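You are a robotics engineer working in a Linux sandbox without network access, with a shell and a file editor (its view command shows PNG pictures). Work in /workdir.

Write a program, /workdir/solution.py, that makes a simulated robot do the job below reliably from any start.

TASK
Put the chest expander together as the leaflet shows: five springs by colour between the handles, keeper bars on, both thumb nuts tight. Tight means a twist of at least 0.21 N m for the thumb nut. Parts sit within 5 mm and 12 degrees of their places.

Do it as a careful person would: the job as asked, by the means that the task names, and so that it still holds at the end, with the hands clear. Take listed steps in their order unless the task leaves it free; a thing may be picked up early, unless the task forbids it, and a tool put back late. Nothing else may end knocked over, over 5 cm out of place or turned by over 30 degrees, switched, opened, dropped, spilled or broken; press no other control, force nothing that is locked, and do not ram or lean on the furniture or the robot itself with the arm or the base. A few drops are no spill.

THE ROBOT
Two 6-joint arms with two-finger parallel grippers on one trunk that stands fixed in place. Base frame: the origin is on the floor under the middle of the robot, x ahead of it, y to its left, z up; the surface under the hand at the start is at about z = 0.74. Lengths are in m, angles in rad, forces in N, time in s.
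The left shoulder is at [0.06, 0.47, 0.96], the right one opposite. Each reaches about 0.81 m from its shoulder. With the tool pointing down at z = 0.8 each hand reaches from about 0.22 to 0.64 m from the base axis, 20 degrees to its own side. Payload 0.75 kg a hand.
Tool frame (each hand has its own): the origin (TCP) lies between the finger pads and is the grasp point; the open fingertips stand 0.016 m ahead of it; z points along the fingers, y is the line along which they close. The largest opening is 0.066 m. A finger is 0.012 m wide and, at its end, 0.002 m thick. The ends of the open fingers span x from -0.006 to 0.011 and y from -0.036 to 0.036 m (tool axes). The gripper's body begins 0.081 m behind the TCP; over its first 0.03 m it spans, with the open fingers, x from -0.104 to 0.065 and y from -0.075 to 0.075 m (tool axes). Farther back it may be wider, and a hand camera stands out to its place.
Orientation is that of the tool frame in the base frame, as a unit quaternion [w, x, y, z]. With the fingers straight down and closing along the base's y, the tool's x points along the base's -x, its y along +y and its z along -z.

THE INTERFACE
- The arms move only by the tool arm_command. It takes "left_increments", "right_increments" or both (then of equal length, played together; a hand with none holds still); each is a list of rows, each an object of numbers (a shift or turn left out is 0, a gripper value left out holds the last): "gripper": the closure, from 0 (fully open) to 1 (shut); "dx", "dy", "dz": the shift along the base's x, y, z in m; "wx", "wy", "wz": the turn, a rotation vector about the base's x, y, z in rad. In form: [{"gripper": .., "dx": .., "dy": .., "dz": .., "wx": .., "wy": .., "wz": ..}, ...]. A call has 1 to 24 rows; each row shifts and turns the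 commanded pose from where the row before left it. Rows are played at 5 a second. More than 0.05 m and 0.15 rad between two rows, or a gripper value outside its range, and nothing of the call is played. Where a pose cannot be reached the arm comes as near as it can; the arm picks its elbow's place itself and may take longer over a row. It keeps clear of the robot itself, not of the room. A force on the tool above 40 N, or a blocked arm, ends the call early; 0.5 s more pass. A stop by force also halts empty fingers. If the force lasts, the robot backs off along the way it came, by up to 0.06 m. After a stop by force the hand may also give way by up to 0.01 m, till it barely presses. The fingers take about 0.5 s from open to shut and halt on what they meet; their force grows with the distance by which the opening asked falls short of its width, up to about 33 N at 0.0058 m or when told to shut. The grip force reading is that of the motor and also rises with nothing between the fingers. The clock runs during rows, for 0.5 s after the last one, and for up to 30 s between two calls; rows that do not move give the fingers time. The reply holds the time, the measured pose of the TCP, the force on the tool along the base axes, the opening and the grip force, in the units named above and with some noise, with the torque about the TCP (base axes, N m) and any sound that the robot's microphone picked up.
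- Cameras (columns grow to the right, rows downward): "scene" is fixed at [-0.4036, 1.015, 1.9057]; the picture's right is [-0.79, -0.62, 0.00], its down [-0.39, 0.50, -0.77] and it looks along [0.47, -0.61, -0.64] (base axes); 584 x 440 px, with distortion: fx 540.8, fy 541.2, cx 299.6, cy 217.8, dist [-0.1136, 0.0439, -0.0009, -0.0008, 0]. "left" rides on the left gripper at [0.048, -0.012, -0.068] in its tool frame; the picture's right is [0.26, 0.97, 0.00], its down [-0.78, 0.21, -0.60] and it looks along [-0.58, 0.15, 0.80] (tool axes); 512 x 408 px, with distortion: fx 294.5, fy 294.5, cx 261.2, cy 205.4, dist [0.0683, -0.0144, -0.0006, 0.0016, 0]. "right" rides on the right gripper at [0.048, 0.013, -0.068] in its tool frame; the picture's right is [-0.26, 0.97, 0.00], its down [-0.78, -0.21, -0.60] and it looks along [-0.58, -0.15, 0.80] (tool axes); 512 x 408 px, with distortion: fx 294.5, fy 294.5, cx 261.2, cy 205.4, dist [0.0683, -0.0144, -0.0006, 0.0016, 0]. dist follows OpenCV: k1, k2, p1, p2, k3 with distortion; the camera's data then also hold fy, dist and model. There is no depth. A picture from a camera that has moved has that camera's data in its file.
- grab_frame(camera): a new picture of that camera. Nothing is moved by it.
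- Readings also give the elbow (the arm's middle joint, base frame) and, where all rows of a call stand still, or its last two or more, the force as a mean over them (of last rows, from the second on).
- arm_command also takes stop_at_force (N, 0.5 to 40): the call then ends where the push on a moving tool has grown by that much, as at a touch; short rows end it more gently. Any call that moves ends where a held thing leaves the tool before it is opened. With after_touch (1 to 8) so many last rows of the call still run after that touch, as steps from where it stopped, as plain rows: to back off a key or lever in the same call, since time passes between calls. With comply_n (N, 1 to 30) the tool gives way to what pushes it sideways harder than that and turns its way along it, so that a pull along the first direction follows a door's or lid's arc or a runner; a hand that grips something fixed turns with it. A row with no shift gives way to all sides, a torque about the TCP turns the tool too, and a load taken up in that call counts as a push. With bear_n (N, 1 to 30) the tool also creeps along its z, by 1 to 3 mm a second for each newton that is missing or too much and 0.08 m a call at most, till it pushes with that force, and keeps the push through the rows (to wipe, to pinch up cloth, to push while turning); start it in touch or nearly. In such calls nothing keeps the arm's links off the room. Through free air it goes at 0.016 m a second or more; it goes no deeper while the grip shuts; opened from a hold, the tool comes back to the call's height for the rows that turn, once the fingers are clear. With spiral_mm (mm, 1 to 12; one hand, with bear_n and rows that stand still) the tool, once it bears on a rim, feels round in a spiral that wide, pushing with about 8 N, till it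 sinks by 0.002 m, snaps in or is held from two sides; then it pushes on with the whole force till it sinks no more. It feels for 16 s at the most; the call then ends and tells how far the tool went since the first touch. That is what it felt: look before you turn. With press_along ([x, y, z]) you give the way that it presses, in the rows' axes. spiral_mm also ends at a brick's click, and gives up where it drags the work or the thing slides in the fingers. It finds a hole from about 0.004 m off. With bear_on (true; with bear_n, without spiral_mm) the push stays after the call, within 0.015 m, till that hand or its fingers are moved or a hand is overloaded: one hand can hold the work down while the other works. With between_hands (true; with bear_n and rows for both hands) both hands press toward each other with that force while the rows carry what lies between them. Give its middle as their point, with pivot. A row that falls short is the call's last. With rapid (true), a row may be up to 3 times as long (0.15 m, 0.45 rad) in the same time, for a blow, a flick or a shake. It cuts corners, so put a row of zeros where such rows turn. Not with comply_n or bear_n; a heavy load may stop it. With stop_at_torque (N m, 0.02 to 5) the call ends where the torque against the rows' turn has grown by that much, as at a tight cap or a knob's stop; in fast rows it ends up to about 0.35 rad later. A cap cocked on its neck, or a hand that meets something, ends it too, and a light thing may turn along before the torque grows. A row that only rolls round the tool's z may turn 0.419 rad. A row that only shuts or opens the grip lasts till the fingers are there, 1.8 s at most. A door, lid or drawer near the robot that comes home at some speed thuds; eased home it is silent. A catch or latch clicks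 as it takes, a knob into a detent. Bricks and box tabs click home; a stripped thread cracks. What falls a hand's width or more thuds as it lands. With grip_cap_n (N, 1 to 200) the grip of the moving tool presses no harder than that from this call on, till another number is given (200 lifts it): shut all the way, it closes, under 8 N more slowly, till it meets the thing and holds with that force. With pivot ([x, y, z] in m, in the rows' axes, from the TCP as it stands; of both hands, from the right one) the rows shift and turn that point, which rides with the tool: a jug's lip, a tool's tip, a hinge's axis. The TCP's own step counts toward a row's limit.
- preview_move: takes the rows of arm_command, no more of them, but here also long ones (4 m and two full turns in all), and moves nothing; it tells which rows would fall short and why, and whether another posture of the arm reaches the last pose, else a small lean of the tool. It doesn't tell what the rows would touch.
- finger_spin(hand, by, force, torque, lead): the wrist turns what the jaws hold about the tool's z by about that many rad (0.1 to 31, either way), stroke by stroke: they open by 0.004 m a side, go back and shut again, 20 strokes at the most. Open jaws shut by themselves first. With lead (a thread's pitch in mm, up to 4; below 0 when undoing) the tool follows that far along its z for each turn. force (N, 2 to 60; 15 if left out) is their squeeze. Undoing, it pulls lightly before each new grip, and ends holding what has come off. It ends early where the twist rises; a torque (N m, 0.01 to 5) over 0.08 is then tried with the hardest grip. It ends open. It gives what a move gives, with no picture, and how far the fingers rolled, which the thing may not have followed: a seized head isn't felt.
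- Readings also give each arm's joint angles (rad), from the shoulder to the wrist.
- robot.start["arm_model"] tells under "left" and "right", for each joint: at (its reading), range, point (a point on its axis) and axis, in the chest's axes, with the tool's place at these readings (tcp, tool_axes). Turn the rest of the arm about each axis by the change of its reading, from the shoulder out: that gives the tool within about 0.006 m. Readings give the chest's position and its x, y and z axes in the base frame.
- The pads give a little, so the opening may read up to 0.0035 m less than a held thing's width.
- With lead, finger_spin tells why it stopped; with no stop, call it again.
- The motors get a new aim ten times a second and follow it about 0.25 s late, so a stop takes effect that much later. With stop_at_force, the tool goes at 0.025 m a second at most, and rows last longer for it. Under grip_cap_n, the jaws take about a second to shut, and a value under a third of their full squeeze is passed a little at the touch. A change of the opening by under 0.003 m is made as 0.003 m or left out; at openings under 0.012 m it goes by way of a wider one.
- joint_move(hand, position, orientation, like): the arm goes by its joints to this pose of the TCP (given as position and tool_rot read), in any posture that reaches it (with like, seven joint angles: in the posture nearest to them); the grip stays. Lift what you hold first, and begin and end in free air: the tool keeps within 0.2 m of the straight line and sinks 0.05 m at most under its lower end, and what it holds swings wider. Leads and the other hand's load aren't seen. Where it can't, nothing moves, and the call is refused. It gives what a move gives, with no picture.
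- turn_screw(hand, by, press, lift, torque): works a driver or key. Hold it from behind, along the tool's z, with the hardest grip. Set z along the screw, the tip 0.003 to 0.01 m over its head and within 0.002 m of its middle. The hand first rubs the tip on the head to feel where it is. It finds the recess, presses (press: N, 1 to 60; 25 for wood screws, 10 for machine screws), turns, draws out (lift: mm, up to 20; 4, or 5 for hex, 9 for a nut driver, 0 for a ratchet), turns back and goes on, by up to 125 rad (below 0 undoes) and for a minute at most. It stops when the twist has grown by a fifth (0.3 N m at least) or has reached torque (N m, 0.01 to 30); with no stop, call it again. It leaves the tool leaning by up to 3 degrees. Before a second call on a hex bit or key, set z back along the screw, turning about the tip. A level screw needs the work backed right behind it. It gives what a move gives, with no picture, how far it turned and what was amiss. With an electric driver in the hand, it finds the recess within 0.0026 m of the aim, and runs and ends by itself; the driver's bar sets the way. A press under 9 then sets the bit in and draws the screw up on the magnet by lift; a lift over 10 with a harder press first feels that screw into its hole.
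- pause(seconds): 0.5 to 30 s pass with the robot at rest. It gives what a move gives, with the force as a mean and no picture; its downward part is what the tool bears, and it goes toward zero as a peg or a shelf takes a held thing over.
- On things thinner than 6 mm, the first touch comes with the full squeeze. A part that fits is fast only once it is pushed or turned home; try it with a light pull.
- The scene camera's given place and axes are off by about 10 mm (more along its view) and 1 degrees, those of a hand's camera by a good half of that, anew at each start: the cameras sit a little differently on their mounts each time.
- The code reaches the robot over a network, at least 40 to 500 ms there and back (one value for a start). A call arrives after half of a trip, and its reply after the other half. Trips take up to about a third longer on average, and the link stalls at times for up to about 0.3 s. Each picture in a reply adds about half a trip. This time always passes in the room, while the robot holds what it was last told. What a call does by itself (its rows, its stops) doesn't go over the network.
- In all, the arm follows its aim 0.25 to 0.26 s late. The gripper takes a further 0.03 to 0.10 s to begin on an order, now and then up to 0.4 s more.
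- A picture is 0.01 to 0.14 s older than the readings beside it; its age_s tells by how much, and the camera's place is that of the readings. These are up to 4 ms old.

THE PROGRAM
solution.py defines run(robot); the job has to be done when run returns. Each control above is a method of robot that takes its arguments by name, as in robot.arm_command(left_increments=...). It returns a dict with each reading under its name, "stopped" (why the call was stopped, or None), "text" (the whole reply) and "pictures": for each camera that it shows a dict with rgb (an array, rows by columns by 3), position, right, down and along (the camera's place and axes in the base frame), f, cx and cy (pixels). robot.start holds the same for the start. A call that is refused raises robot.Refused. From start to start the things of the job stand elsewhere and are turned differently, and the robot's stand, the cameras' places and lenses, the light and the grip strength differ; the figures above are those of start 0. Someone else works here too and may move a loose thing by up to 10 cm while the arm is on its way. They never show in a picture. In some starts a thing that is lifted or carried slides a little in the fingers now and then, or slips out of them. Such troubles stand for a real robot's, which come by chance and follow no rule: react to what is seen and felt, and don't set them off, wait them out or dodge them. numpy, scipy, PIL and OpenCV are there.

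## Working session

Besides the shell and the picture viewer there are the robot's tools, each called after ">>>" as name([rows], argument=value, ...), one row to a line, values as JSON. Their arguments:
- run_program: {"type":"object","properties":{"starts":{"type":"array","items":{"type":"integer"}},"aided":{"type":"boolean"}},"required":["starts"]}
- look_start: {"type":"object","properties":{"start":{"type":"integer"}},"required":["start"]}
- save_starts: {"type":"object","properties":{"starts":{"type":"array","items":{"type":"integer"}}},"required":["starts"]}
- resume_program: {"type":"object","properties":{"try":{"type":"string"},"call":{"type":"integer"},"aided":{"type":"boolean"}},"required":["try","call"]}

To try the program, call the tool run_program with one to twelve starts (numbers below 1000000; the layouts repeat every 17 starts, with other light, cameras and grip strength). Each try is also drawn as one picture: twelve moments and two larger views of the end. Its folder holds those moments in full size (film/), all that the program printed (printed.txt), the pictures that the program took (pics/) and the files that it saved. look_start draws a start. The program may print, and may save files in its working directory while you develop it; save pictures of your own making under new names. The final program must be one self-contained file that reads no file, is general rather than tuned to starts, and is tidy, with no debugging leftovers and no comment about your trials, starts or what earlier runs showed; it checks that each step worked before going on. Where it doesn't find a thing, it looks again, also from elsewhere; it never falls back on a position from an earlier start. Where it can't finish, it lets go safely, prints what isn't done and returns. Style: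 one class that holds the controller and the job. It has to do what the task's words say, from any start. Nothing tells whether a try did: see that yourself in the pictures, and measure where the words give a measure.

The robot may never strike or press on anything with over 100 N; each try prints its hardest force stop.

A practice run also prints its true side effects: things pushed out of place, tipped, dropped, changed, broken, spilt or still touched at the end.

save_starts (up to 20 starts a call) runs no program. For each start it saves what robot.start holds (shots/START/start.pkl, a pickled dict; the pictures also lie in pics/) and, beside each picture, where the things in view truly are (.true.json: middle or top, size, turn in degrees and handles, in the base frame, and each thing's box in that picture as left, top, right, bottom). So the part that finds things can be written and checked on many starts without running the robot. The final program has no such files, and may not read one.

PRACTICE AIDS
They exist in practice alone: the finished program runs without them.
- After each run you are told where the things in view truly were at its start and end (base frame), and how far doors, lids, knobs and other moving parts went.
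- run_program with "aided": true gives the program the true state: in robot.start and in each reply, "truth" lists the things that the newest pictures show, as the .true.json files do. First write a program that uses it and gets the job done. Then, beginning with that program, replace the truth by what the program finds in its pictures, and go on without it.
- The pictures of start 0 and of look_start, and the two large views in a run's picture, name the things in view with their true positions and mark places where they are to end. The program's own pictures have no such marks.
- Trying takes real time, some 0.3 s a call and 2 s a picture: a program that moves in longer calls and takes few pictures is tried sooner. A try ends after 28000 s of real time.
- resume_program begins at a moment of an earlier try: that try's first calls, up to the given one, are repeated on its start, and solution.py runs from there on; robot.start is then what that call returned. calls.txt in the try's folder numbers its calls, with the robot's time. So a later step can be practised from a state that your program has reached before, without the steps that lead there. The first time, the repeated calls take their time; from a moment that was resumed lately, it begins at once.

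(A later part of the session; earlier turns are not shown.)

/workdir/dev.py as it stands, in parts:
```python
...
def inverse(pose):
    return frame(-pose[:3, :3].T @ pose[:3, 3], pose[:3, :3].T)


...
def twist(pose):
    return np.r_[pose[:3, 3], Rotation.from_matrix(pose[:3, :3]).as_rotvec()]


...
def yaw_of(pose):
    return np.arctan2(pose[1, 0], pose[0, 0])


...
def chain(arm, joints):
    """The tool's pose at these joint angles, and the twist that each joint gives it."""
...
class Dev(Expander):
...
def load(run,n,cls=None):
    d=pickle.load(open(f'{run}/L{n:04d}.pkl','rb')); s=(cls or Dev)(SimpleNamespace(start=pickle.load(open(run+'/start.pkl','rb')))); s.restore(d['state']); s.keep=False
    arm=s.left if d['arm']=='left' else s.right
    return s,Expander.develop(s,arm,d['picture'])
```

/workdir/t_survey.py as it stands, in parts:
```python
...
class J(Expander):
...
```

```bash
cd /workdir; cat > t12.py <<'E'
import sys,pickle,numpy as np
from dev import *
print=builtins.print
for k in sys.argv[1:]:
  run='runs/022_start'+k
  mv=[m for m in pickle.load(open(run+'/moves.pkl','rb')) if 'call' in m]
  s=Dev(SimpleNamespace(start=pickle.load(open(run+'/start.pkl','rb'))))
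  first=next((i for i,m in enumerate(mv) if m['stopped']),len(mv))
  for arm in s.arms:
    X=[];Y=[];G=[];last=None
    for m in mv[:first]:
        d=m[arm.name]; T,J=chain(arm,d['q']); F=np.array(d['F']);M=np.array(d['M']);q=d['q']
        if np.abs(d['aim']-q).max()>0.045 or (last is not None and np.array_equal(last,d['aim'])): continue
        last=d['aim']
        tau=J.T@np.r_[F,M+np.cross(T[:3,3],F)]; tau[3:]=(J.T@np.r_[0,0,0,M])[3:]
        X.append(d['aim']-q);Y.append(tau)
        G.append([1,np.sin(q[1]),np.cos(q[1]+q[2]),np.cos(q[1]+q[2]+q[4])])
    X=np.array(X);Y=np.array(Y);G=np.array(G)
    o=[]
    for j in range(6):
        A=np.c_[X[:,j],G[:,:1]]
        c=np.linalg.lstsq(A,Y[:,j],rcond=None)[0]; r=Y[:,j]-A@c
        o.append(f'K{-c[0]:4.0f} z{-c[1]/c[0]*1e3:5.1f} r{r.std():.2f}/{Y[:,j].std():.2f}')
    print(k,arm.name[0],len(X),' | '.join(o))
    if k=='12':
        for j in range(6):
            A=np.c_[X,np.ones(len(X))]; c=np.linalg.lstsq(A,Y[:,j],rcond=None)[0]; print('   ',c.round(1),(Y[:,j]-A@c).std().round(2))
E
OMP_NUM_THREADS=1 python3 t12.py 1 2 3 7 12
```

```text
1 l 238 K  39 z -1.4 r0.26/0.29 | K  91 z-10.1 r0.94/1.45 | K 147 z -7.9 r1.37/1.64 | K  -0 z 13.6 r0.07/0.07 | K   7 z -1.3 r0.11/0.11 | K  11 z  2.3 r0.07/0.10
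1 r 193 K  19 z  0.8 r0.38/0.39 | K  94 z -4.9 r1.31/1.76 | K 159 z -4.6 r1.92/2.30 | K   2 z-12.0 r0.07/0.07 | K   3 z  0.8 r0.09/0.09 | K   5 z  9.7 r0.08/0.09
2 l 188 K  27 z -0.3 r0.26/0.28 | K  87 z-10.8 r1.06/1.45 | K 154 z  0.1 r1.52/1.82 | K   0 z -0.1 r0.06/0.06 | K   6 z -5.8 r0.11/0.11 | K  10 z  4.6 r0.07/0.10
2 r 177 K  35 z -0.3 r0.29/0.33 | K  83 z -9.2 r1.21/1.60 | K 190 z -2.9 r1.59/2.11 | K   3 z -5.1 r0.07/0.07 | K   7 z  0.5 r0.09/0.10 | K   6 z  4.3 r0.06/0.07
3 l 263 K  28 z -0.4 r0.28/0.30 | K  99 z -7.8 r1.15/1.67 | K 136 z -7.0 r1.75/2.02 | K   2 z  6.0 r0.07/0.07 | K   2 z  6.9 r0.10/0.10 | K   5 z  4.8 r0.07/0.07
3 r 223 K  40 z -0.3 r0.26/0.30 | K  85 z -6.0 r0.82/1.28 | K 135 z -3.5 r1.25/1.54 | K   3 z -4.5 r0.08/0.08 | K   7 z  2.3 r0.10/0.10 | K   5 z  4.8 r0.08/0.08
7 l 184 K  39 z -0.8 r0.25/0.28 | K  95 z-10.0 r0.87/1.36 | K 126 z -2.7 r1.26/1.51 | K   5 z -0.5 r0.08/0.08 | K   3 z  0.8 r0.11/0.11 | K  10 z  3.2 r0.08/0.10
7 r 206 K  39 z  0.5 r0.28/0.32 | K  89 z -4.5 r0.97/1.44 | K 126 z -5.1 r1.47/1.77 | K   4 z -2.0 r0.06/0.06 | K   6 z -1.1 r0.09/0.10 | K   4 z  9.7 r0.07/0.07
12 l 214 K  36 z  0.8 r0.28/0.30 | K  86 z-11.0 r1.29/1.67 | K 162 z -0.1 r1.92/2.25 | K   6 z  0.6 r0.07/0.07 | K   3 z-10.9 r0.11/0.11 | K  10 z  7.8 r0.07/0.10
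    [-38.7  -1.1   4.6  -8.5   3.1   7.    0. ] 0.28
    [  16.3  -84.6 -174.5  -53.  -157.    -7.    -3.2] 0.82
    [  53.1    8.  -285.7  -74.7 -283.5   -3.9   -3.7] 1.52
    [  0.8   0.1  -0.2 -10.1   0.2  -5.5   0. ] 0.06
    [-0.7  2.8  6.   1.2  1.7  0.3  0.1] 0.1
    [ -1.4  -0.1  -1.5  -8.9   1.4 -12.    0.1] 0.06
12 r 163 K  21 z  1.1 r0.30/0.32 | K  76 z-15.6 r1.09/1.39 | K 132 z  2.1 r1.60/1.99 | K   4 z -1.3 r0.07/0.08 | K   8 z  1.7 r0.11/0.12 | K   7 z  7.5 r0.08/0.10
    [-22.3   5.7  -7.7  -0.7  -1.3   2.    0.1] 0.28
    [  -5.9  -74.1 -122.5    4.7  -67.6   -2.8   -1.5] 0.64
    [  33.7   26.  -210.6   23.9 -188.4    7.7    0.2] 1.33
    [ 0.8 -0.7  0.8 -7.6  2.1 -4.2  0. ] 0.07
    [-1.7  3.8  4.5 -0.8 -1.1  0.6  0.1] 0.1
    [  0.7  -0.7   0.9 -10.8  -0.3  -9.6   0.1] 0.07
```

```bash
cd /workdir; cat > t15.py <<'E'
import sys,pickle,numpy as np
from dev import *
print=builtins.print
run='runs/022_start'+sys.argv[1]; name=sys.argv[2]; a,b=map(int,sys.argv[3:5])
s=Dev(SimpleNamespace(start=pickle.load(open(run+'/start.pkl','rb')))); arm=getattr(s,name)
mv=[m for m in pickle.load(open(run+'/moves.pkl','rb')) if 'call' in m]
last=None;n=0
for m in mv:
    d=m[name]; A,B=chain(arm,d['aim'])[0],chain(arm,d['q'])[0]; n-=1
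    if a<=m['call']<=b and (last is None or np.abs(d['q']-last).max()>0.25 or m['stopped'] or n>0):
        r=twist(A@inverse(B))[3:]
        print(m['call'],'S'+m['stopped'][14:40] if m['stopped'] else ' ',np.rint(B[:3,3]*1e3).astype(int),int(np.degrees(yaw_of(B))),'dp',np.rint((A-B)[:3,3]*1e3).astype(int),'dr',np.rint(r*1e3).astype(int),'tool',np.rint(B[:3,:3].T@r*1e3).astype(int)[:2]); last=d['q']
        if m['stopped']: n=3
E
OMP_NUM_THREADS=1 python3 t15.py 2 left 700 900 | sed 's/  */ /g'; echo; OMP_NUM_THREADS=1 python3 t15.py 8 left 780 900 | sed 's/  */ /g'
```

```text
700 [420 141 787] -57 dp [ 6 -3 12] dr [-24 -18 2] tool [ 3 30]
703 [419 140 787] -28 dp [ 5 -4 11] dr [-22 -25 2] tool [-8 32]
706 [420 140 787] -56 dp [ 4 -4 11] dr [-18 -19 10] tool [ 6 26]
712 [418 142 788] -29 dp [ 6 -4 11] dr [-25 -25 3] tool [-9 33]
715 [419 140 789] -57 dp [ 4 -4 10] dr [-20 -21 17] tool [ 7 28]
722 [418 141 787] -28 dp [ 5 -3 10] dr [-18 -22 -9] tool [-6 28]
725 [419 140 788] -57 dp [ 4 -4 10] dr [-20 -23 16] tool [ 9 29]
732 [418 142 785] -29 dp [ 5 -5 11] dr [-23 -21 -3] tool [-10 30]
735 [418 142 785] -58 dp [ 5 -4 10] dr [-21 -25 20] tool [10 31]
743 S 5 (left hand): the torque [419 143 786] -118 dp [0 0 0] dr [0 0 0] tool [0 0]
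744 [419 143 786] -117 dp [0 0 0] dr [ 0 0 -1] tool [0 0]
745 [420 142 786] -117 dp [ 3 -4 10] dr [-17 -17 -1] tool [23 7]
747 [418 140 788] -165 dp [ 5 -2 9] dr [ -4 -33 -12] tool [ 12 -31]
774 [418 142 836] 91 dp [-3 1 -3] dr [-16 -36 -29] tool [-36 -17]
781 S 10 (left hand): the arm w [397 129 778] -101 dp [0 0 0] dr [0 0 0] tool [0 0]
782 [398 130 777] -102 dp [-1 -1 0] dr [ 4 -5 4] tool [ 4 -5]
784 [403 128 782] -102 dp [ 3 -5 10] dr [-10 -23 -1] tool [24 5]
789 S 3 (left hand): the torque [405 131 782] -118 dp [0 0 0] dr [0 0 0] tool [0 0]
790 [405 131 782] -118 dp [0 0 0] dr [ 0 0 -2] tool [0 1]
791 [405 131 782] -118 dp [ 1 -2 6] dr [ -8 -17 -10] tool [19 0]
793 [401 128 784] -166 dp [5 1 5] dr [ -1 -33 -13] tool [ 9 -31]
800 [404 130 784] -103 dp [1 0 2] dr [-6 -1 -4] tool [3 6]
821 [400 125 784] -120 dp [5 5 2] dr [ 7 -4 -6] tool [ 0 -8]
826 [401 124 784] -137 dp [5 5 2] dr [ 13 -12 -3] tool [ -2 -17]
831 [401 124 785] -154 dp [5 6 1] dr [ 12 -18 -14] tool [ -3 -21]
836 [402 124 785] -171 dp [3 5 1] dr [ 14 -28 -17] tool [ -9 -29]
846 [394 175 861] 101 dp [-1 9 5] dr [ -52 -125 -136] tool [-63 -61]
870 [398 112 833] 89 dp [-1 0 -1] dr [-25 -39 -5] tool [-39 -25]
876 [398 117 779] -170 dp [3 2 7] dr [ 3 -32 14] tool [ 2 -32]
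886 [400 121 782] -107 dp [2 2 6] dr [-4 -6 0] tool [7 2]

780 [415 156 787] -54 dp [ 4 -4 14] dr [-21 -24 5] tool [ 8 31]
781 [416 156 788] -26 dp [ 3 -5 14] dr [-21 -26 -6] tool [-7 33]
784 [416 156 788] -54 dp [ 3 -4 14] dr [-19 -22 10] tool [ 7 29]
790 [416 158 786] -26 dp [ 3 -4 14] dr [-20 -23 -3] tool [-7 30]
793 [417 156 787] -55 dp [ 3 -2 13] dr [-14 -21 17] tool [ 9 24]
802 [415 158 785] -26 dp [ 2 -4 13] dr [-21 -18 -9] tool [-10 26]
805 [415 158 785] -55 dp [ 3 -4 13] dr [-21 -24 18] tool [ 8 31]
810 S 12 (left hand): the torqu [415 156 786] 160 dp [0 0 0] dr [0 0 0] tool [0 0]
811 [415 156 786] 160 dp [0 0 0] dr [ 0 0 -4] tool [0 0]
812 [416 156 786] 160 dp [ 4 -4 13] dr [-20 -25 -5] tool [ 11 -31]
814 [418 157 791] -163 dp [ 2 -5 9] dr [-28 -11 -17] tool [30 -2]
823 [416 158 789] -100 dp [ 2 -5 5] dr [-46 -15 -12] tool [24 43]
839 [415 152 789] -116 dp [3 1 5] dr [-35 -9 -24] tool [24 28]
844 [415 152 787] -133 dp [2 1 7] dr [-26 -3 -23] tool [21 17]
849 [416 151 787] -150 dp [2 2 7] dr [-18 0 -30] tool [17 9]
854 [416 152 787] -167 dp [2 1 7] dr [-14 -4 -40] tool [15 -1]
865 [405 214 862] 104 dp [-3 15 5] dr [ -44 -143 -226] tool [-42 -47]
866 [402 226 865] 90 dp [0 4 2] dr [ 7 -43 -6] tool [-37 8]
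```

```bash
cd /workdir; ls; wc -l src/*.py; cat src/a_geom.py
```

```text
__pycache__
ba.py
ba_init.py
ba_show.py
build.py
core.py
dbg.py
dev.py
devlib.py
dry.py
ed.py
ffit.py
ffit2.py
kerr.py
kerr2.py
kin.py
map.png
mont.py
pics
plot.py
runs
shots
solution.py
src
start0
t10.py
t11.py
t12.py
t13.py
t14.py
t15.py
t2.py
t3.py
t4.py
t5.py
t6.py
t7.py
t8.py
t9.py
t_survey.py
tm.py
tm2.py
tmp
vis0.py
   475 src/a_geom.py
   329 src/b_filter.py
   164 src/c_motion.py
    80 src/d_survey.py
   220 src/e_handle.py
   417 src/f_job.py
    11 src/x1.py
    12 src/x2.py
    17 src/x3.py
     5 src/x4.py
     7 src/x5.py
    38 src/x6.py
    36 src/x7.py
    17 src/x8.py
    81 src/z_dev.py
  1909 total
"""Assembles the chest expander: two handles, five springs, two keeper bars, two thumb nuts.

The hand cameras fit edge models of the parts. One Kalman filter holds the poses of all parts
together with the errors of both arms, so every picture also calibrates the arm that took it.
Lengths are in metres and angles in radians; the part drawings are in millimetres.
"""
import itertools
from functools import partial
from types import SimpleNamespace

import cv2
import numpy as np
from scipy.spatial import ConvexHull
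from scipy.spatial.transform import Rotation

TABLE = 0.74                        # height of the table top
BOARD = 0.008                       # thickness of the two boards
JOINTS = [0, 1, 3, 4, 5, 6]         # the readings that belong to real joints
SENSES = 8                          # edge directions that are told apart
# hue and its spread in degrees, least and greatest saturation
HUES = {"orange": (27, 7, 0.45, 1.1), "yellow": (45, 9, 0.45, 1.1), "blue": (218, 18, 0.4, 1.1),
        "red": (2, 11, 0.45, 1.1), "beige": (40, 20, 0.1, 0.45)}
TINTS = list(HUES) + ["dark", "light"]
TIP = np.array([0.004, 0, 0.016])   # the middle between the fingertips in the tool frame
EYES = np.array([(-0.12, 0, 0), (0.12, 0, 0)])          # of a spring
HOLES = np.array([(0, -0.03, 0), (0, 0.03, 0)])         # points that steer a keeper bar
WHOLE = SimpleNamespace(low=np.array([-0.218, -0.072, 0]), high=np.array([0.218, 0.072, 0]))     # the expander
MAP_CORNER, MAP_SIZE, MAP_PITCH = np.array([0.1, -0.9]), (200, 450), 0.004     # the map of the table


# ---------------------------------------------------------------------------------- geometry

def turn(vector):
    return Rotation.from_rotvec(vector).as_matrix()


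def frame(position=(0, 0, 0), rotation=(0, 0, 0)):
    """A 4 x 4 pose from a position and a rotation vector or matrix."""
    pose = np.eye(4)
    pose[:3, :3] = rotation if np.ndim(rotation) == 2 else turn(np.array(rotation, float))
    pose[:3, 3] = position
    return pose


def flat(x, y, z, yaw=0.0):
    return frame((x, y, z), (0, 0, yaw))


def inverse(pose):
    return frame(-pose[:3, :3].T @ pose[:3, 3], pose[:3, :3].T)


def carry(pose, points):
    return np.asarray(points) @ pose[:3, :3].T + pose[:3, 3]


def step(six):
    return frame(six[:3], six[3:])


def twist(pose):
    return np.r_[pose[:3, 3], Rotation.from_matrix(pose[:3, :3]).as_rotvec()]


def adjoint(pose):
    """Carries a small twist (shift, turn) out of the given frame."""
    rotation = pose[:3, :3]
    return np.block([[rotation, np.cross(pose[:3, 3], rotation.T).T], [np.zeros((3, 3)), rotation]])


def yaw_of(pose):
    return np.arctan2(pose[1, 0], pose[0, 0])


def wrap(angle, period=2 * np.pi):
    return (angle + period / 2) % period - period / 2


def spread(*sigmas):
    return np.diag(np.square(sigmas))


# ------------------------------------------------------------------------------- part models

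def box(xs, ys, zs, bevel=0.0):
    ranges = np.array([xs, ys, zs], float)
    inner = ranges + [bevel, -bevel]
    return np.array([corner for k in range(3) for corner in itertools.product(
        *[ranges[i] if i == k else inner[i] for i in range(3)])])


def lathe(axis, centre, profile, sides=24):
    """Rings about a coordinate axis, given as (place along it, radius)."""
    angle = np.arange(sides) * 2 * np.pi / sides
    rings = [np.c_[np.full(sides, at), radius * np.cos(angle), radius * np.sin(angle)] for at, radius in profile]
    return np.roll(np.vstack(rings), axis, axis=1) + centre


def shape(solids, rims=(), tints=(), length=None, spacing=1.5, crease=60):
    """Samples the edges of convex solids and the rims of holes; tints are coloured spots on top."""
    edges, planes, up = [], [], np.array([0, 0, 1.0])
    for corners in solids:
        corners = np.unique(corners, axis=0) * 1e-3
        hull = ConvexHull(corners)
        normals = hull.equations[:, :3]
        planes.append(np.unique(hull.equations.round(6), axis=0))
        for i, k in np.argwhere(hull.neighbors > np.arange(len(normals))[:, None]):
            first, second = normals[i], normals[hull.neighbors[i, k]]
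            if first @ second < 0.9998:
                edges.append((*corners[np.delete(hull.simplices[i], k)], first, second, first + second,
                              first @ second < np.cos(np.radians(crease))))
    for ring in rims:
        ring = ring * 1e-3
        edges += [(a, b, up, up, ring.mean(0) - a, True) for a, b in zip(ring, np.roll(ring, 1, axis=0))]
    samples = []
    for a, b, *rest in edges:
        count = max(1, round(np.linalg.norm(b - a) * 1e3 / spacing))
        samples += [(a + (b - a) * (k + 0.5) / count, (b - a) / count, *rest) for k in range(count)]
    points, runs, first, second, outward, sharp = map(np.array, zip(*samples))
    weights = np.ones(len(points))
    if length is not None:
        weights[np.abs(runs[:, length]) < 0.95 * np.linalg.norm(runs, axis=1)] = 2.5
    spots = [(*spot, TINTS.index(tint)) for tint, places in tints for spot in places]
    spots = np.array(spots, float).reshape(-1, 4)
    return SimpleNamespace(points=points, runs=runs, first=first, second=second, outward=outward, sharp=sharp,
                           weights=weights, trust=weights, planes=planes, spots=spots[:, :3] * 1e-3, tints=spots[:, 3].astype(int),
                           low=points.min(0), high=points.max(0))


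def handle_shape(barred=False):
    """Origin under the stud, x toward the springs, y along the bar; with or without its keeper bar."""
    solids = [box((-11.6, 11.6), (-71.7, 71.7), (0, 10), 0.8),
              lathe(1, (-85.15, 0, 13.25), [(-60.9, 10.5), (-35, 12.55), (0, 12.87), (35, 12.55), (60.9, 10.5)]),
              lathe(2, (0, 0, 0), [(10, 2.9), (32, 2.9), (33, 2.1)], 16)]
    if barred:
        solids.append(box((-10, 10), (-70, 70), (12.5, 21.5)))
    else:
        solids += [lathe(2, (0, y, 0), [(10, 2.6), (20.3, 2.6), (21.8, 1.7)], 16) for y in (-56, -28, 28, 56)]
    holes = [lathe(2, (0, y, 0), [(21.5, 3.32)], 16) for y in (-56, -28, 28, 56) if barred]
    for side in (1, -1):
        solids.append(lathe(1, (-85.15, 0, 13.25), [(side * 60.9, 12.73), (side * 71, 12.73)]))
        solids.append(np.array([(x, side * y, z) for y in (61.4, 70.6)
                                for x, z in ((-10.6, 0.5), (-10.6, 9.67), (-77, 22.35), (-77, 1))]))
    dark = [(-7, y, 10.1) for y in range(-60, 61, 20)] + [(x, y, 9 - x / 5) for x in (-30, -60) for y in (-66, 66)]
    light = [(x, y, 21.5) for x in (-5, 5) for y in range(-42, 43, 28) if barred]
    orange = [(-85, y, 26.2) for y in range(-50, 51, 10)]
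    model = shape(solids, holes, [("orange", orange), ("dark", dark), ("light", light)])
    if barred:
        model.trust = np.where((model.points[:, 2] > 0.012) & (model.points[:, 0] > -0.0102), 0.15, 1)     # it has play
    return model


def spring_shape(colour):
    """Origin in the middle, x along the spring, the eyes level."""
    solids, rims = [lathe(0, (0, 0, 0), [(-35, 7.5), (35, 7.5)])], []
    for end in (1, -1):
        solids += [lathe(0, (0, 0, 0), [(end * 35, 6.43), (end * 96.35, 6.43), (end * 103.4, 2.6)]),
                   lathe(2, (end * 120, 0, 0), [(-1.25, 8), (1.25, 8)]),
                   box(sorted((end * 103.4, end * 112.6)), (-3.1, 3.1), (-1.25, 1.25))]
        rims.append(lathe(2, (end * 120, 0, 0), [(1.25, 4.2)], 16))
    model = shape(solids, rims, [(colour, [(x, 0, 7.5) for x in range(-30, 31, 6)])], length=0)
    x, y, z = np.abs(model.points.T) * 1e3
    model.weights[(x > 35.1) & (x < 103.5)] = 0.15                          # the ribbed coils have no clear outline
    model.weights[(x > 103.5) & (model.points[:, 2] < 1e-3)] = 0            # only the eyes' upper faces stand out
    model.weights[(x > 103.3) & (x < 113) & (y < 3)] = 0                    # no seams where the solids meet
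    model.weights[(x > 34.9) & (x < 35.1) & (np.hypot(y, z) < 7)] = 0
    return model


def keeper_shape():
    """Origin under the middle hole, y along the bar."""
    holes = [lathe(2, (0, y, 0), [(9, 3.32)], 16) for y in range(-56, 57, 28)]
    light = [(x, y, 9) for x in (-5, 5) for y in range(-42, 43, 28)]
    return shape([box((-10, 10), (-70, 70), (0, 9))], holes, [("light", light)], length=1)


def nut_shape():
    """Origin under the collar."""
    return shape([lathe(2, (0, 0, 0), [(4.8, 13.64), (14.8, 13.64)], 36)], [lathe(2, (0, 0, 0), [(14.8, 2.96)], 16)],
                 [("yellow", lathe(2, (0, 0, 0), [(14.8, 9)], 8))])


def board_shape(tint, rails):
    """Origin under the middle, x along the long side."""
    bare = [(x, y, 8) for x in (-80, -40, 0, 40, 80) for y in (-63, -21, 21, 63)]
    if not rails:
        bare = [(x, y, 8) for x in (-138, -70, 0, 70, 138) for y in (-98, 0, 98) if abs(x) > 100 or y]
    solids = [box((-145, 145), (-105, 105), (0, 8))] + [box((x - 6, x + 6), (-99, 99), (7, 18)) for x in rails]
    model = shape(solids, tints=[(tint, bare)], spacing=3)
    model.weights *= np.isin(np.round(model.points[:, 2] * 1e3, 2), (8, 18))        # only the upper edges stand out
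    return model


def finger_solids(width):
    """The tapering ends of both fingers in the tool frame."""
    section = [(8.87, 0, 1.7, 16), (-1.12, 0, 1.7, 16), (16.3, 3.83, 18.7, -22), (-28.7, 7.66, 35.7, -60)]
    return [np.array([(x, side * (width * 500 + y), z) for x, *ys, z in section for y in ys]) for side in (1, -1)]


def finger_shape(width):
    """Only the outline that stands out against the background."""
    dark = [(x, side * (width * 500 + y), z) for side in (1, -1) for x, y, z in ((4, 0, 12), (12, 4, 0), (-4, 1, 4))]
    model = shape(finger_solids(width), tints=[("dark", dark)], crease=179)
    x, y, z = model.points.T
    inner = (x < -0.002) & (np.abs(y) < width / 2 + 0.006) & (z > -0.04)
    model.weights *= (z > -0.016) | inner
    return model


def hand_shape(width):
    """All of a gripper that may hide something."""
    sections = ((-14, 16, 3.5, 19, -19), (-22, 29, 5, 27, -33), (-30, 34, 7, 34, -50), (-40, 34, 9, 42, -80))
    roots = [np.array([(x, side * (width * 500 + y), z) for *xy, z in sections for x in xy[:2] for y in xy[2:]])
             for side in (1, -1)]
    return shape(finger_solids(width) + roots + [box((-104, 65), (-75, 75), (-200, -81))], spacing=50)


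def hidden(model, eye, points, grow=-1.5e-4):
    """Which points the model hides from the eye; all in the model's frame."""
    hit = np.zeros(len(points), bool)
    for planes in model.planes:
        room = grow - planes[:, :3] @ eye - planes[:, 3]
        rate = (points - eye) @ planes[:, :3].T
        share = room / np.where(np.abs(rate) < 1e-12, 1e-12, rate)
        hit |= np.where(rate < 0, share, 0).max(1) < np.minimum(np.where(rate >= 0, share, 1).min(1), 1)
    return hit


def outline(model, eye):
    """The samples on the silhouette and on the creases that face the eye."""
    sight = eye - model.points
    first, second = (model.first * sight).sum(1) > 0, (model.second * sight).sum(1) > 0
    return np.flatnonzero(((first != second) | (first & model.sharp)) & (model.weights > 0))


# ---------------------------------------------------------------------------------- pictures

def prepare(image, valid):
    """The gradients of a picture and its cues: one map for each edge direction and each tint."""
    smooth = cv2.GaussianBlur(image, (0, 0), 0.7)
    gx, gy = cv2.Scharr(smooth, -1, 1, 0) / 32, cv2.Scharr(smooth, -1, 0, 1) / 32
    xx, xy, yy = (np.einsum("ijk,ijk->ij", a, b) for a, b in ((gx, gx), (gx, gy), (gy, gy)))
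    energy = xx + yy + 1e-6
    grain = float(np.sqrt(np.median(energy[valid]))) if valid.any() else 1.0
    strength = energy / (energy + (5 + 2 * grain) ** 2)
    cos, sin = (xx - yy) / energy, 2 * xy / energy
    cues = [strength * np.maximum(cos * float(np.cos(a)) + sin * float(np.sin(a)), 0) ** 2
            for a in np.arange(SENSES) * 2 * np.pi / SENSES]
    hue, saturation, value = cv2.split(cv2.cvtColor(smooth.clip(0, 255) / 255, cv2.COLOR_RGB2HSV))
    glare = np.clip((value - 0.95) / 0.04, 0, 1)                            # overexposure shifts and pales a colour
    for middle, width, least, most in HUES.values():
        band = np.clip(np.minimum(saturation - least + 0.1 * glare, most - saturation) / 0.1 + 0.5, 0, 1)
        off = wrap(hue - middle, 360) / (width + 8 * glare)
        cues.append(np.exp(-0.5 * off ** 2) * band * np.clip(value / 0.1 - 2, 0, 1))
    cues += [np.clip((0.42 - value) / 0.1, 0, 1), np.clip(np.minimum(value - 0.25, 0.5 - saturation) / 0.1, 0, 1)]
    return SimpleNamespace(image=image, valid=valid, gx=gx, gy=gy, grain=grain, cues=np.array(cues), blurred={})


def blurred_cues(view, sigma):
    """The cues, widened so that a near miss still scores; what is out of sight counts little."""
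    if sigma not in view.blurred:
        maps = np.array([cv2.GaussianBlur(cue, (0, 0), sigma) for cue in view.cues * view.valid])
        maps[:SENSES] = np.minimum(maps[:SENSES] * max(1.0, 0.7 * sigma), 1)
        maps[:, ~view.valid] = 0.25
        view.blurred[sigma] = maps
    return view.blurred[sigma]


def project(view, points):
    return points[..., :2] / np.maximum(points[..., 2:], 1e-3) * view.lens[0, 0] + view.lens[:2, 2]


def pixels(view, points):
    """Rows and columns of points in the camera's frame, kept within the picture."""
    places = np.rint(project(view, points)).astype(int).clip(0, np.array(view.valid.shape[::-1]) - 1)
    return places[..., 1], places[..., 0]


def image_edges(view, model, pose, chosen):
    """Camera points, pixel places, pixel normals and pixel lengths of the chosen samples."""
    points = carry(pose, model.points[chosen])
    places = project(view, points)
    runs = project(view, points + model.runs[chosen] @ pose[:3, :3].T) - places
    lengths = np.linalg.norm(runs, axis=1) + 1e-9
    return points, places, np.c_[-runs[:, 1], runs[:, 0]] / lengths[:, None], lengths


def sense_of(normals):
    return np.rint(np.arctan2(normals[:, 1], normals[:, 0]) / np.pi * SENSES).astype(int) % SENSES


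def edge_rates(view, pose, points, normals):
    """Pixels that each edge moves along its normal for a small twist of the model."""
    depth = points[:, 2]
    rates = np.c_[normals, -(normals * points[:, :2]).sum(1) / depth] * (view.lens[0, 0] / depth)[:, None]
    rates = rates @ pose[:3, :3]
    return np.c_[rates, np.cross(carry(inverse(pose), points), rates)]


def nearest_edges(view, places, normals, reach):
    """Offset and strength of the likeliest edge along each normal."""
    along = np.arange(-reach - 1, reach + 1.01, 0.5)
    grid = (places[:, None] + along[None, :, None] * normals[:, None]).astype(np.float32)
    gx, gy = (cv2.remap(g, grid[..., 0], grid[..., 1], cv2.INTER_CUBIC) for g in (view.gx, view.gy))
    nx, ny = normals.T[:, :, None, None]
    across, aside = np.linalg.norm(gx * nx + gy * ny, axis=2), np.linalg.norm(gy * nx - gx * ny, axis=2)
    before, here, after = across[:, :-2], across[:, 1:-1], across[:, 2:]
    peak = (here >= before) & (here > after) & (here > 1.5 * aside[:, 1:-1]) & (here > 1 + 1.5 * view.grain)
    offsets = along[1:-1] + 0.25 * (before - after) / np.minimum(before - 2 * here + after, -1e-6)
    strengths = peak * here / (here + 8)
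    best = (strengths * np.exp(-0.5 * np.minimum(offsets / (0.6 * reach), 30) ** 2)).argmax(1)
    rows = np.arange(len(places))
    return np.where(peak[rows, best], offsets[rows, best], 0), strengths[rows, best]


def search(view, model, pose, doubt, chosen, spots, random):
    """The pose near the expected one that best matches the cues, by sampling ever more narrowly."""
    points, _, normals, lengths = image_edges(view, model, pose, chosen)
    rates = edge_rates(view, pose, points, normals)
    blur = np.sqrt(np.mean(((rates @ doubt) * rates).sum(1)))
    if blur < 0.8:
        return pose
    share = lengths * model.weights[chosen]
    picked = np.searchsorted(np.cumsum(share) / share.sum(), (np.arange(120) + 0.5) / 120)
    probes = np.vstack([model.points[chosen[picked]], model.spots[spots]]).astype(np.float32)
    layers = np.r_[sense_of(normals[picked]), SENSES + model.tints[spots]]
    weights = np.r_[np.full(120, 1 / 120), np.full(len(spots), 0.4 / max(len(model.spots), 1))]
    values, axes = np.linalg.eigh(doubt)
    root = axes * np.sqrt(values.clip(0))
    count = int(np.clip(150 * blur, 300, 2500))
    best, scale = np.zeros((1, 6)), 1.2
    while blur * scale > 0.6:
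        tries = np.vstack([best, best[random.integers(len(best), size=count)] + scale * random.normal(size=(count, 6))])
        moves = tries @ root.T
        rotations = (pose[:3, :3] @ turn(moves[:, 3:])).astype(np.float32)
        moved = probes @ rotations.transpose(0, 2, 1) + carry(pose, moves[:, :3]).astype(np.float32)[:, None]
        cues = blurred_cues(view, 1 if blur * scale < 4 else 2.5 if blur * scale < 12 else 5)
        scores = cues[(layers, *pixels(view, moved))] @ weights - 0.004 * np.square(tries).sum(1)
        best, scale = tries[np.argsort(-scores)[:max(6, count // 40)]], scale * 0.6
    return pose @ step(root @ best[0])


def refine(view, model, pose, expected, doubt, chosen):
    """Fits the samples to the nearest edges. Gives the pose, what the picture tells of it, and the support."""
    prior = np.zeros((7, 7))
    prior[:6, :6], prior[6, 6] = np.linalg.inv(doubt + 1e-12 * np.eye(6)), 1 / 0.3 ** 2
    swell = 0.0
    for reach in (4, 3, 3, 2, 2, 1.5, 1.5):
        points, places, normals, lengths = image_edges(view, model, pose, chosen)
        rates = edge_rates(view, pose, points, normals)
        rates = np.c_[rates, np.sign((rates[:, :3] * model.outward[chosen]).sum(1))]
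        offsets, strengths = nearest_edges(view, places + swell * rates[:, 6:] * normals, normals, reach)
        weights = strengths * np.minimum(lengths / 3, 1) * np.minimum(model.trust[chosen], 1)
        weights /= (1 + (offsets / (0.5 * reach)) ** 2) ** 2 * 0.5 ** 2
        info, pull = rates.T @ (rates * weights[:, None]), rates.T @ (weights * offsets)
        change = np.linalg.solve(info + prior, pull + prior @ np.r_[twist(inverse(pose) @ expected), -swell])
        pose, swell, pull = pose @ step(change[:6]), swell + change[6], pull - info @ change
    # All outlines may look a little too wide or too narrow; that freedom is taken out of the result.
    link = info[:6, 6] / (info[6, 6] + prior[6, 6])
    pull = pull[:6] - link * (pull[6] - prior[6, 6] * swell)
    info = info[:6, :6] - np.outer(link, info[6, :6])
    middle = np.average(points, axis=0, weights=lengths)
    lever = adjoint(frame(carry(inverse(pose), middle)))
    floor = lever @ spread(*[1e-4 + 5e-4 * middle[2]] * 3, *[0.002] * 3) @ lever.T
    soften = np.linalg.inv(np.eye(6) + info @ floor)
    near = np.maximum(1.0, 3.5e-4 * view.lens[0, 0] / points[:, 2])
    matched = (strengths > 0) & (np.abs(offsets) < near)
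    return SimpleNamespace(pose=pose, info=soften @ info, pull=soften @ pull, size=lengths.sum(),
                           support=max(np.average(matched, weights=lengths * w[chosen]) for w in (model.weights, model.trust)))


def from_above(view, camera, height, corner, size, pitch):
    """The picture as a map of a level plane: columns along x and rows along y from the corner."""
    plane = inverse(camera) @ np.array([[pitch, 0, corner[0]], [0, pitch, corner[1]], [0, 0, height], [0, 0, 1]])
    warp = dict(M=view.lens @ plane[:3], dsize=size, flags=cv2.INTER_LINEAR | cv2.WARP_INVERSE_MAP)
    ahead = np.add.outer(np.arange(size[1]) * plane[2, 1], np.arange(size[0]) * plane[2, 0]) + plane[2, 2] > 0.02
    return cv2.warpPerspective(view.image, borderMode=cv2.BORDER_REPLICATE, **warp), \
        (cv2.warpPerspective(view.valid.astype(np.float32), **warp) > 0.99) & ahead


def match(cues, model, period, pitch):
    """Best score and heading of the model's top view at every place of a map of cues."""
    chosen = outline(model, np.array([1e-3, 1e-3, 10.0]))
    chosen = chosen[~hidden(model, np.array([1e-3, 1e-3, 10.0]), model.points[chosen])]
    share = np.linalg.norm(model.runs[chosen, :2], axis=1) * model.weights[chosen]
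    chosen = chosen[np.searchsorted(np.cumsum(share) / share.sum(), (np.arange(60) + 0.5) / 60)]
    probes = np.vstack([model.points[chosen], model.spots])
    weights = np.r_[np.full(60, 1 / 60), np.full(len(model.spots), 0.6 / len(model.spots))].astype(np.float32)
    pad = int(np.linalg.norm(probes, axis=1).max() / pitch) + 2
    rows, columns = cues.shape[1:]
    padded = np.pad(cues, ((0, 0), (pad, pad), (pad, pad)), constant_values=0.25)
    best, heading = np.zeros((2, rows, columns), np.float32)
    for yaw in np.arange(0, max(period, 0.01), np.radians(4)):
        rotation = turn((0, 0, yaw))
        runs = model.runs[chosen] @ rotation.T
        layers = np.r_[sense_of(np.c_[-runs[:, 1], runs[:, 0]]), SENSES + model.tints]
        total = np.zeros((rows, columns), np.float32)
        for layer, weight, (x, y, _) in zip(layers, weights, np.rint(probes @ rotation.T / pitch).astype(int) + pad):
            total += weight * padded[layer, y:y + rows, x:x + columns]
        heading[total > best] = yaw
        best = np.maximum(best, total)
    return best, heading


# -------------------------------------------------------------------------------- kinematics

def chain(arm, joints):
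    """The tool's pose at these joint angles, and the twist that each joint gives it."""
    pose, pivots, axes = np.eye(4), [], []
    for point, axis, rotation in zip(arm.points, arm.axes, turn(arm.axes * (joints - arm.zero)[:, None])):
        pivots.append(carry(pose, point))
        axes.append(pose[:3, :3] @ axis)
        pose = pose @ frame(point - rotation @ point, rotation)
    return pose @ arm.home, np.hstack([np.cross(pivots, axes), axes]).T


def solve(arm, goal, joints):
    """The joint angles near the given ones that put the tool at the goal, or None."""
    for _ in range(40):
        pose, twists = chain(arm, joints)
        gap, rates = twist(inverse(pose) @ goal), adjoint(inverse(pose)) @ twists
        if np.abs(gap).max() < 1e-5:
            return joints
        change = np.linalg.solve(rates.T @ rates + 1e-6 * np.eye(6), rates.T @ gap)
        joints = joints + change * min(1, 0.4 / np.abs(change).max())
        joints[2] = max(joints[2], 0.25)
    return None


def downward(position, yaw, tilt=0.0, lean=0.0):
    """A tool pose with the fingers down and its x along the heading. They tilt toward its -x and lean sideways."""
    return flat(*position, yaw) @ frame(rotation=(np.pi + lean, 0, 0)) @ frame(rotation=(0, -tilt, 0))


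def strain(arm, poses):
    """A quick measure of how hard these tool poses are for an arm, there and somewhat higher; infinite if too hard."""
    wrist = poses[..., :3, 3] - 0.2 * poses[..., :3, 2] - arm.points[1] - arm.shift
    radius = np.hypot(wrist[..., 0], wrist[..., 1])
    stretch = np.hypot(radius, np.maximum(np.abs(wrist[..., 2]), np.abs(wrist[..., 2] + 0.08)))
    roll = np.abs(wrap(np.arctan2(poses[..., 1, 0], poses[..., 0, 0]) - np.arctan2(wrist[..., 1], wrist[..., 0]) + np.pi))
    cost = np.maximum(stretch - 0.56, 0) * 8 + np.maximum(0.3 - radius, 0) * 5 + 0.02 * roll ** 2
    return np.where((stretch < 0.596) & (radius > 0.2) & (roll < 2.75), cost, np.inf)


def holds(places, leans=(0,)):
    """Tool poses in a part's frame. A place is (middle of the fingertips, heading, width, cost, is it round)."""
    found = []
    for place, tilt, lean in itertools.product(places, (0, 0.17, 0.32, 0.45, -0.17, -0.32), leans):
        tip, yaw, width, cost, is_round = place
        tip = np.array(tip) * 1e-3 + (0, 0, 0.004 * abs(tilt) + 0.008 * abs(lean))
        found.append(SimpleNamespace(pose=downward(tip, yaw, tilt, lean) @ frame(-TIP), width=width * 1e-3,
                                     tilt=tilt, lean=lean, round=is_round,
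                                     cost=cost + abs(tilt) * (1.5 if tilt < 0 else 1) + 4 * abs(lean)))
    return found


def inside(model, points, grow):
    return any(((points @ planes[:, :3].T + planes[:, 3]).max(1) < grow).any() for planes in model.planes)


def raised(pose, height):
    return frame((0, 0, height)) @ pose


class Expander:
    """The controller and the job."""

    PLAY = np.array([1.2, 1.2, 1.5, 2.0, 2.0, 2.5]) * 1e-3     # slack between a motor and its link
    BAND = np.array([5, 13, 9.5, 3, 2, 3]) * 1e-3              # first guess of how far each joint trails its aim
    SAG = np.array([0, -12, -6, 0, -6, 0]) * 1e-3               # and of how far it hangs off its aim
    OPEN = 0.066
    NUT = np.array([0.0025, 0, 0.021])                          # the foot of a nut that is turned, in the tool frame
    TWIST = 0.21                                                # N m that make a nut tight
    CLEAR = TABLE + 0.1                                         # the TCP's least height on the way
```

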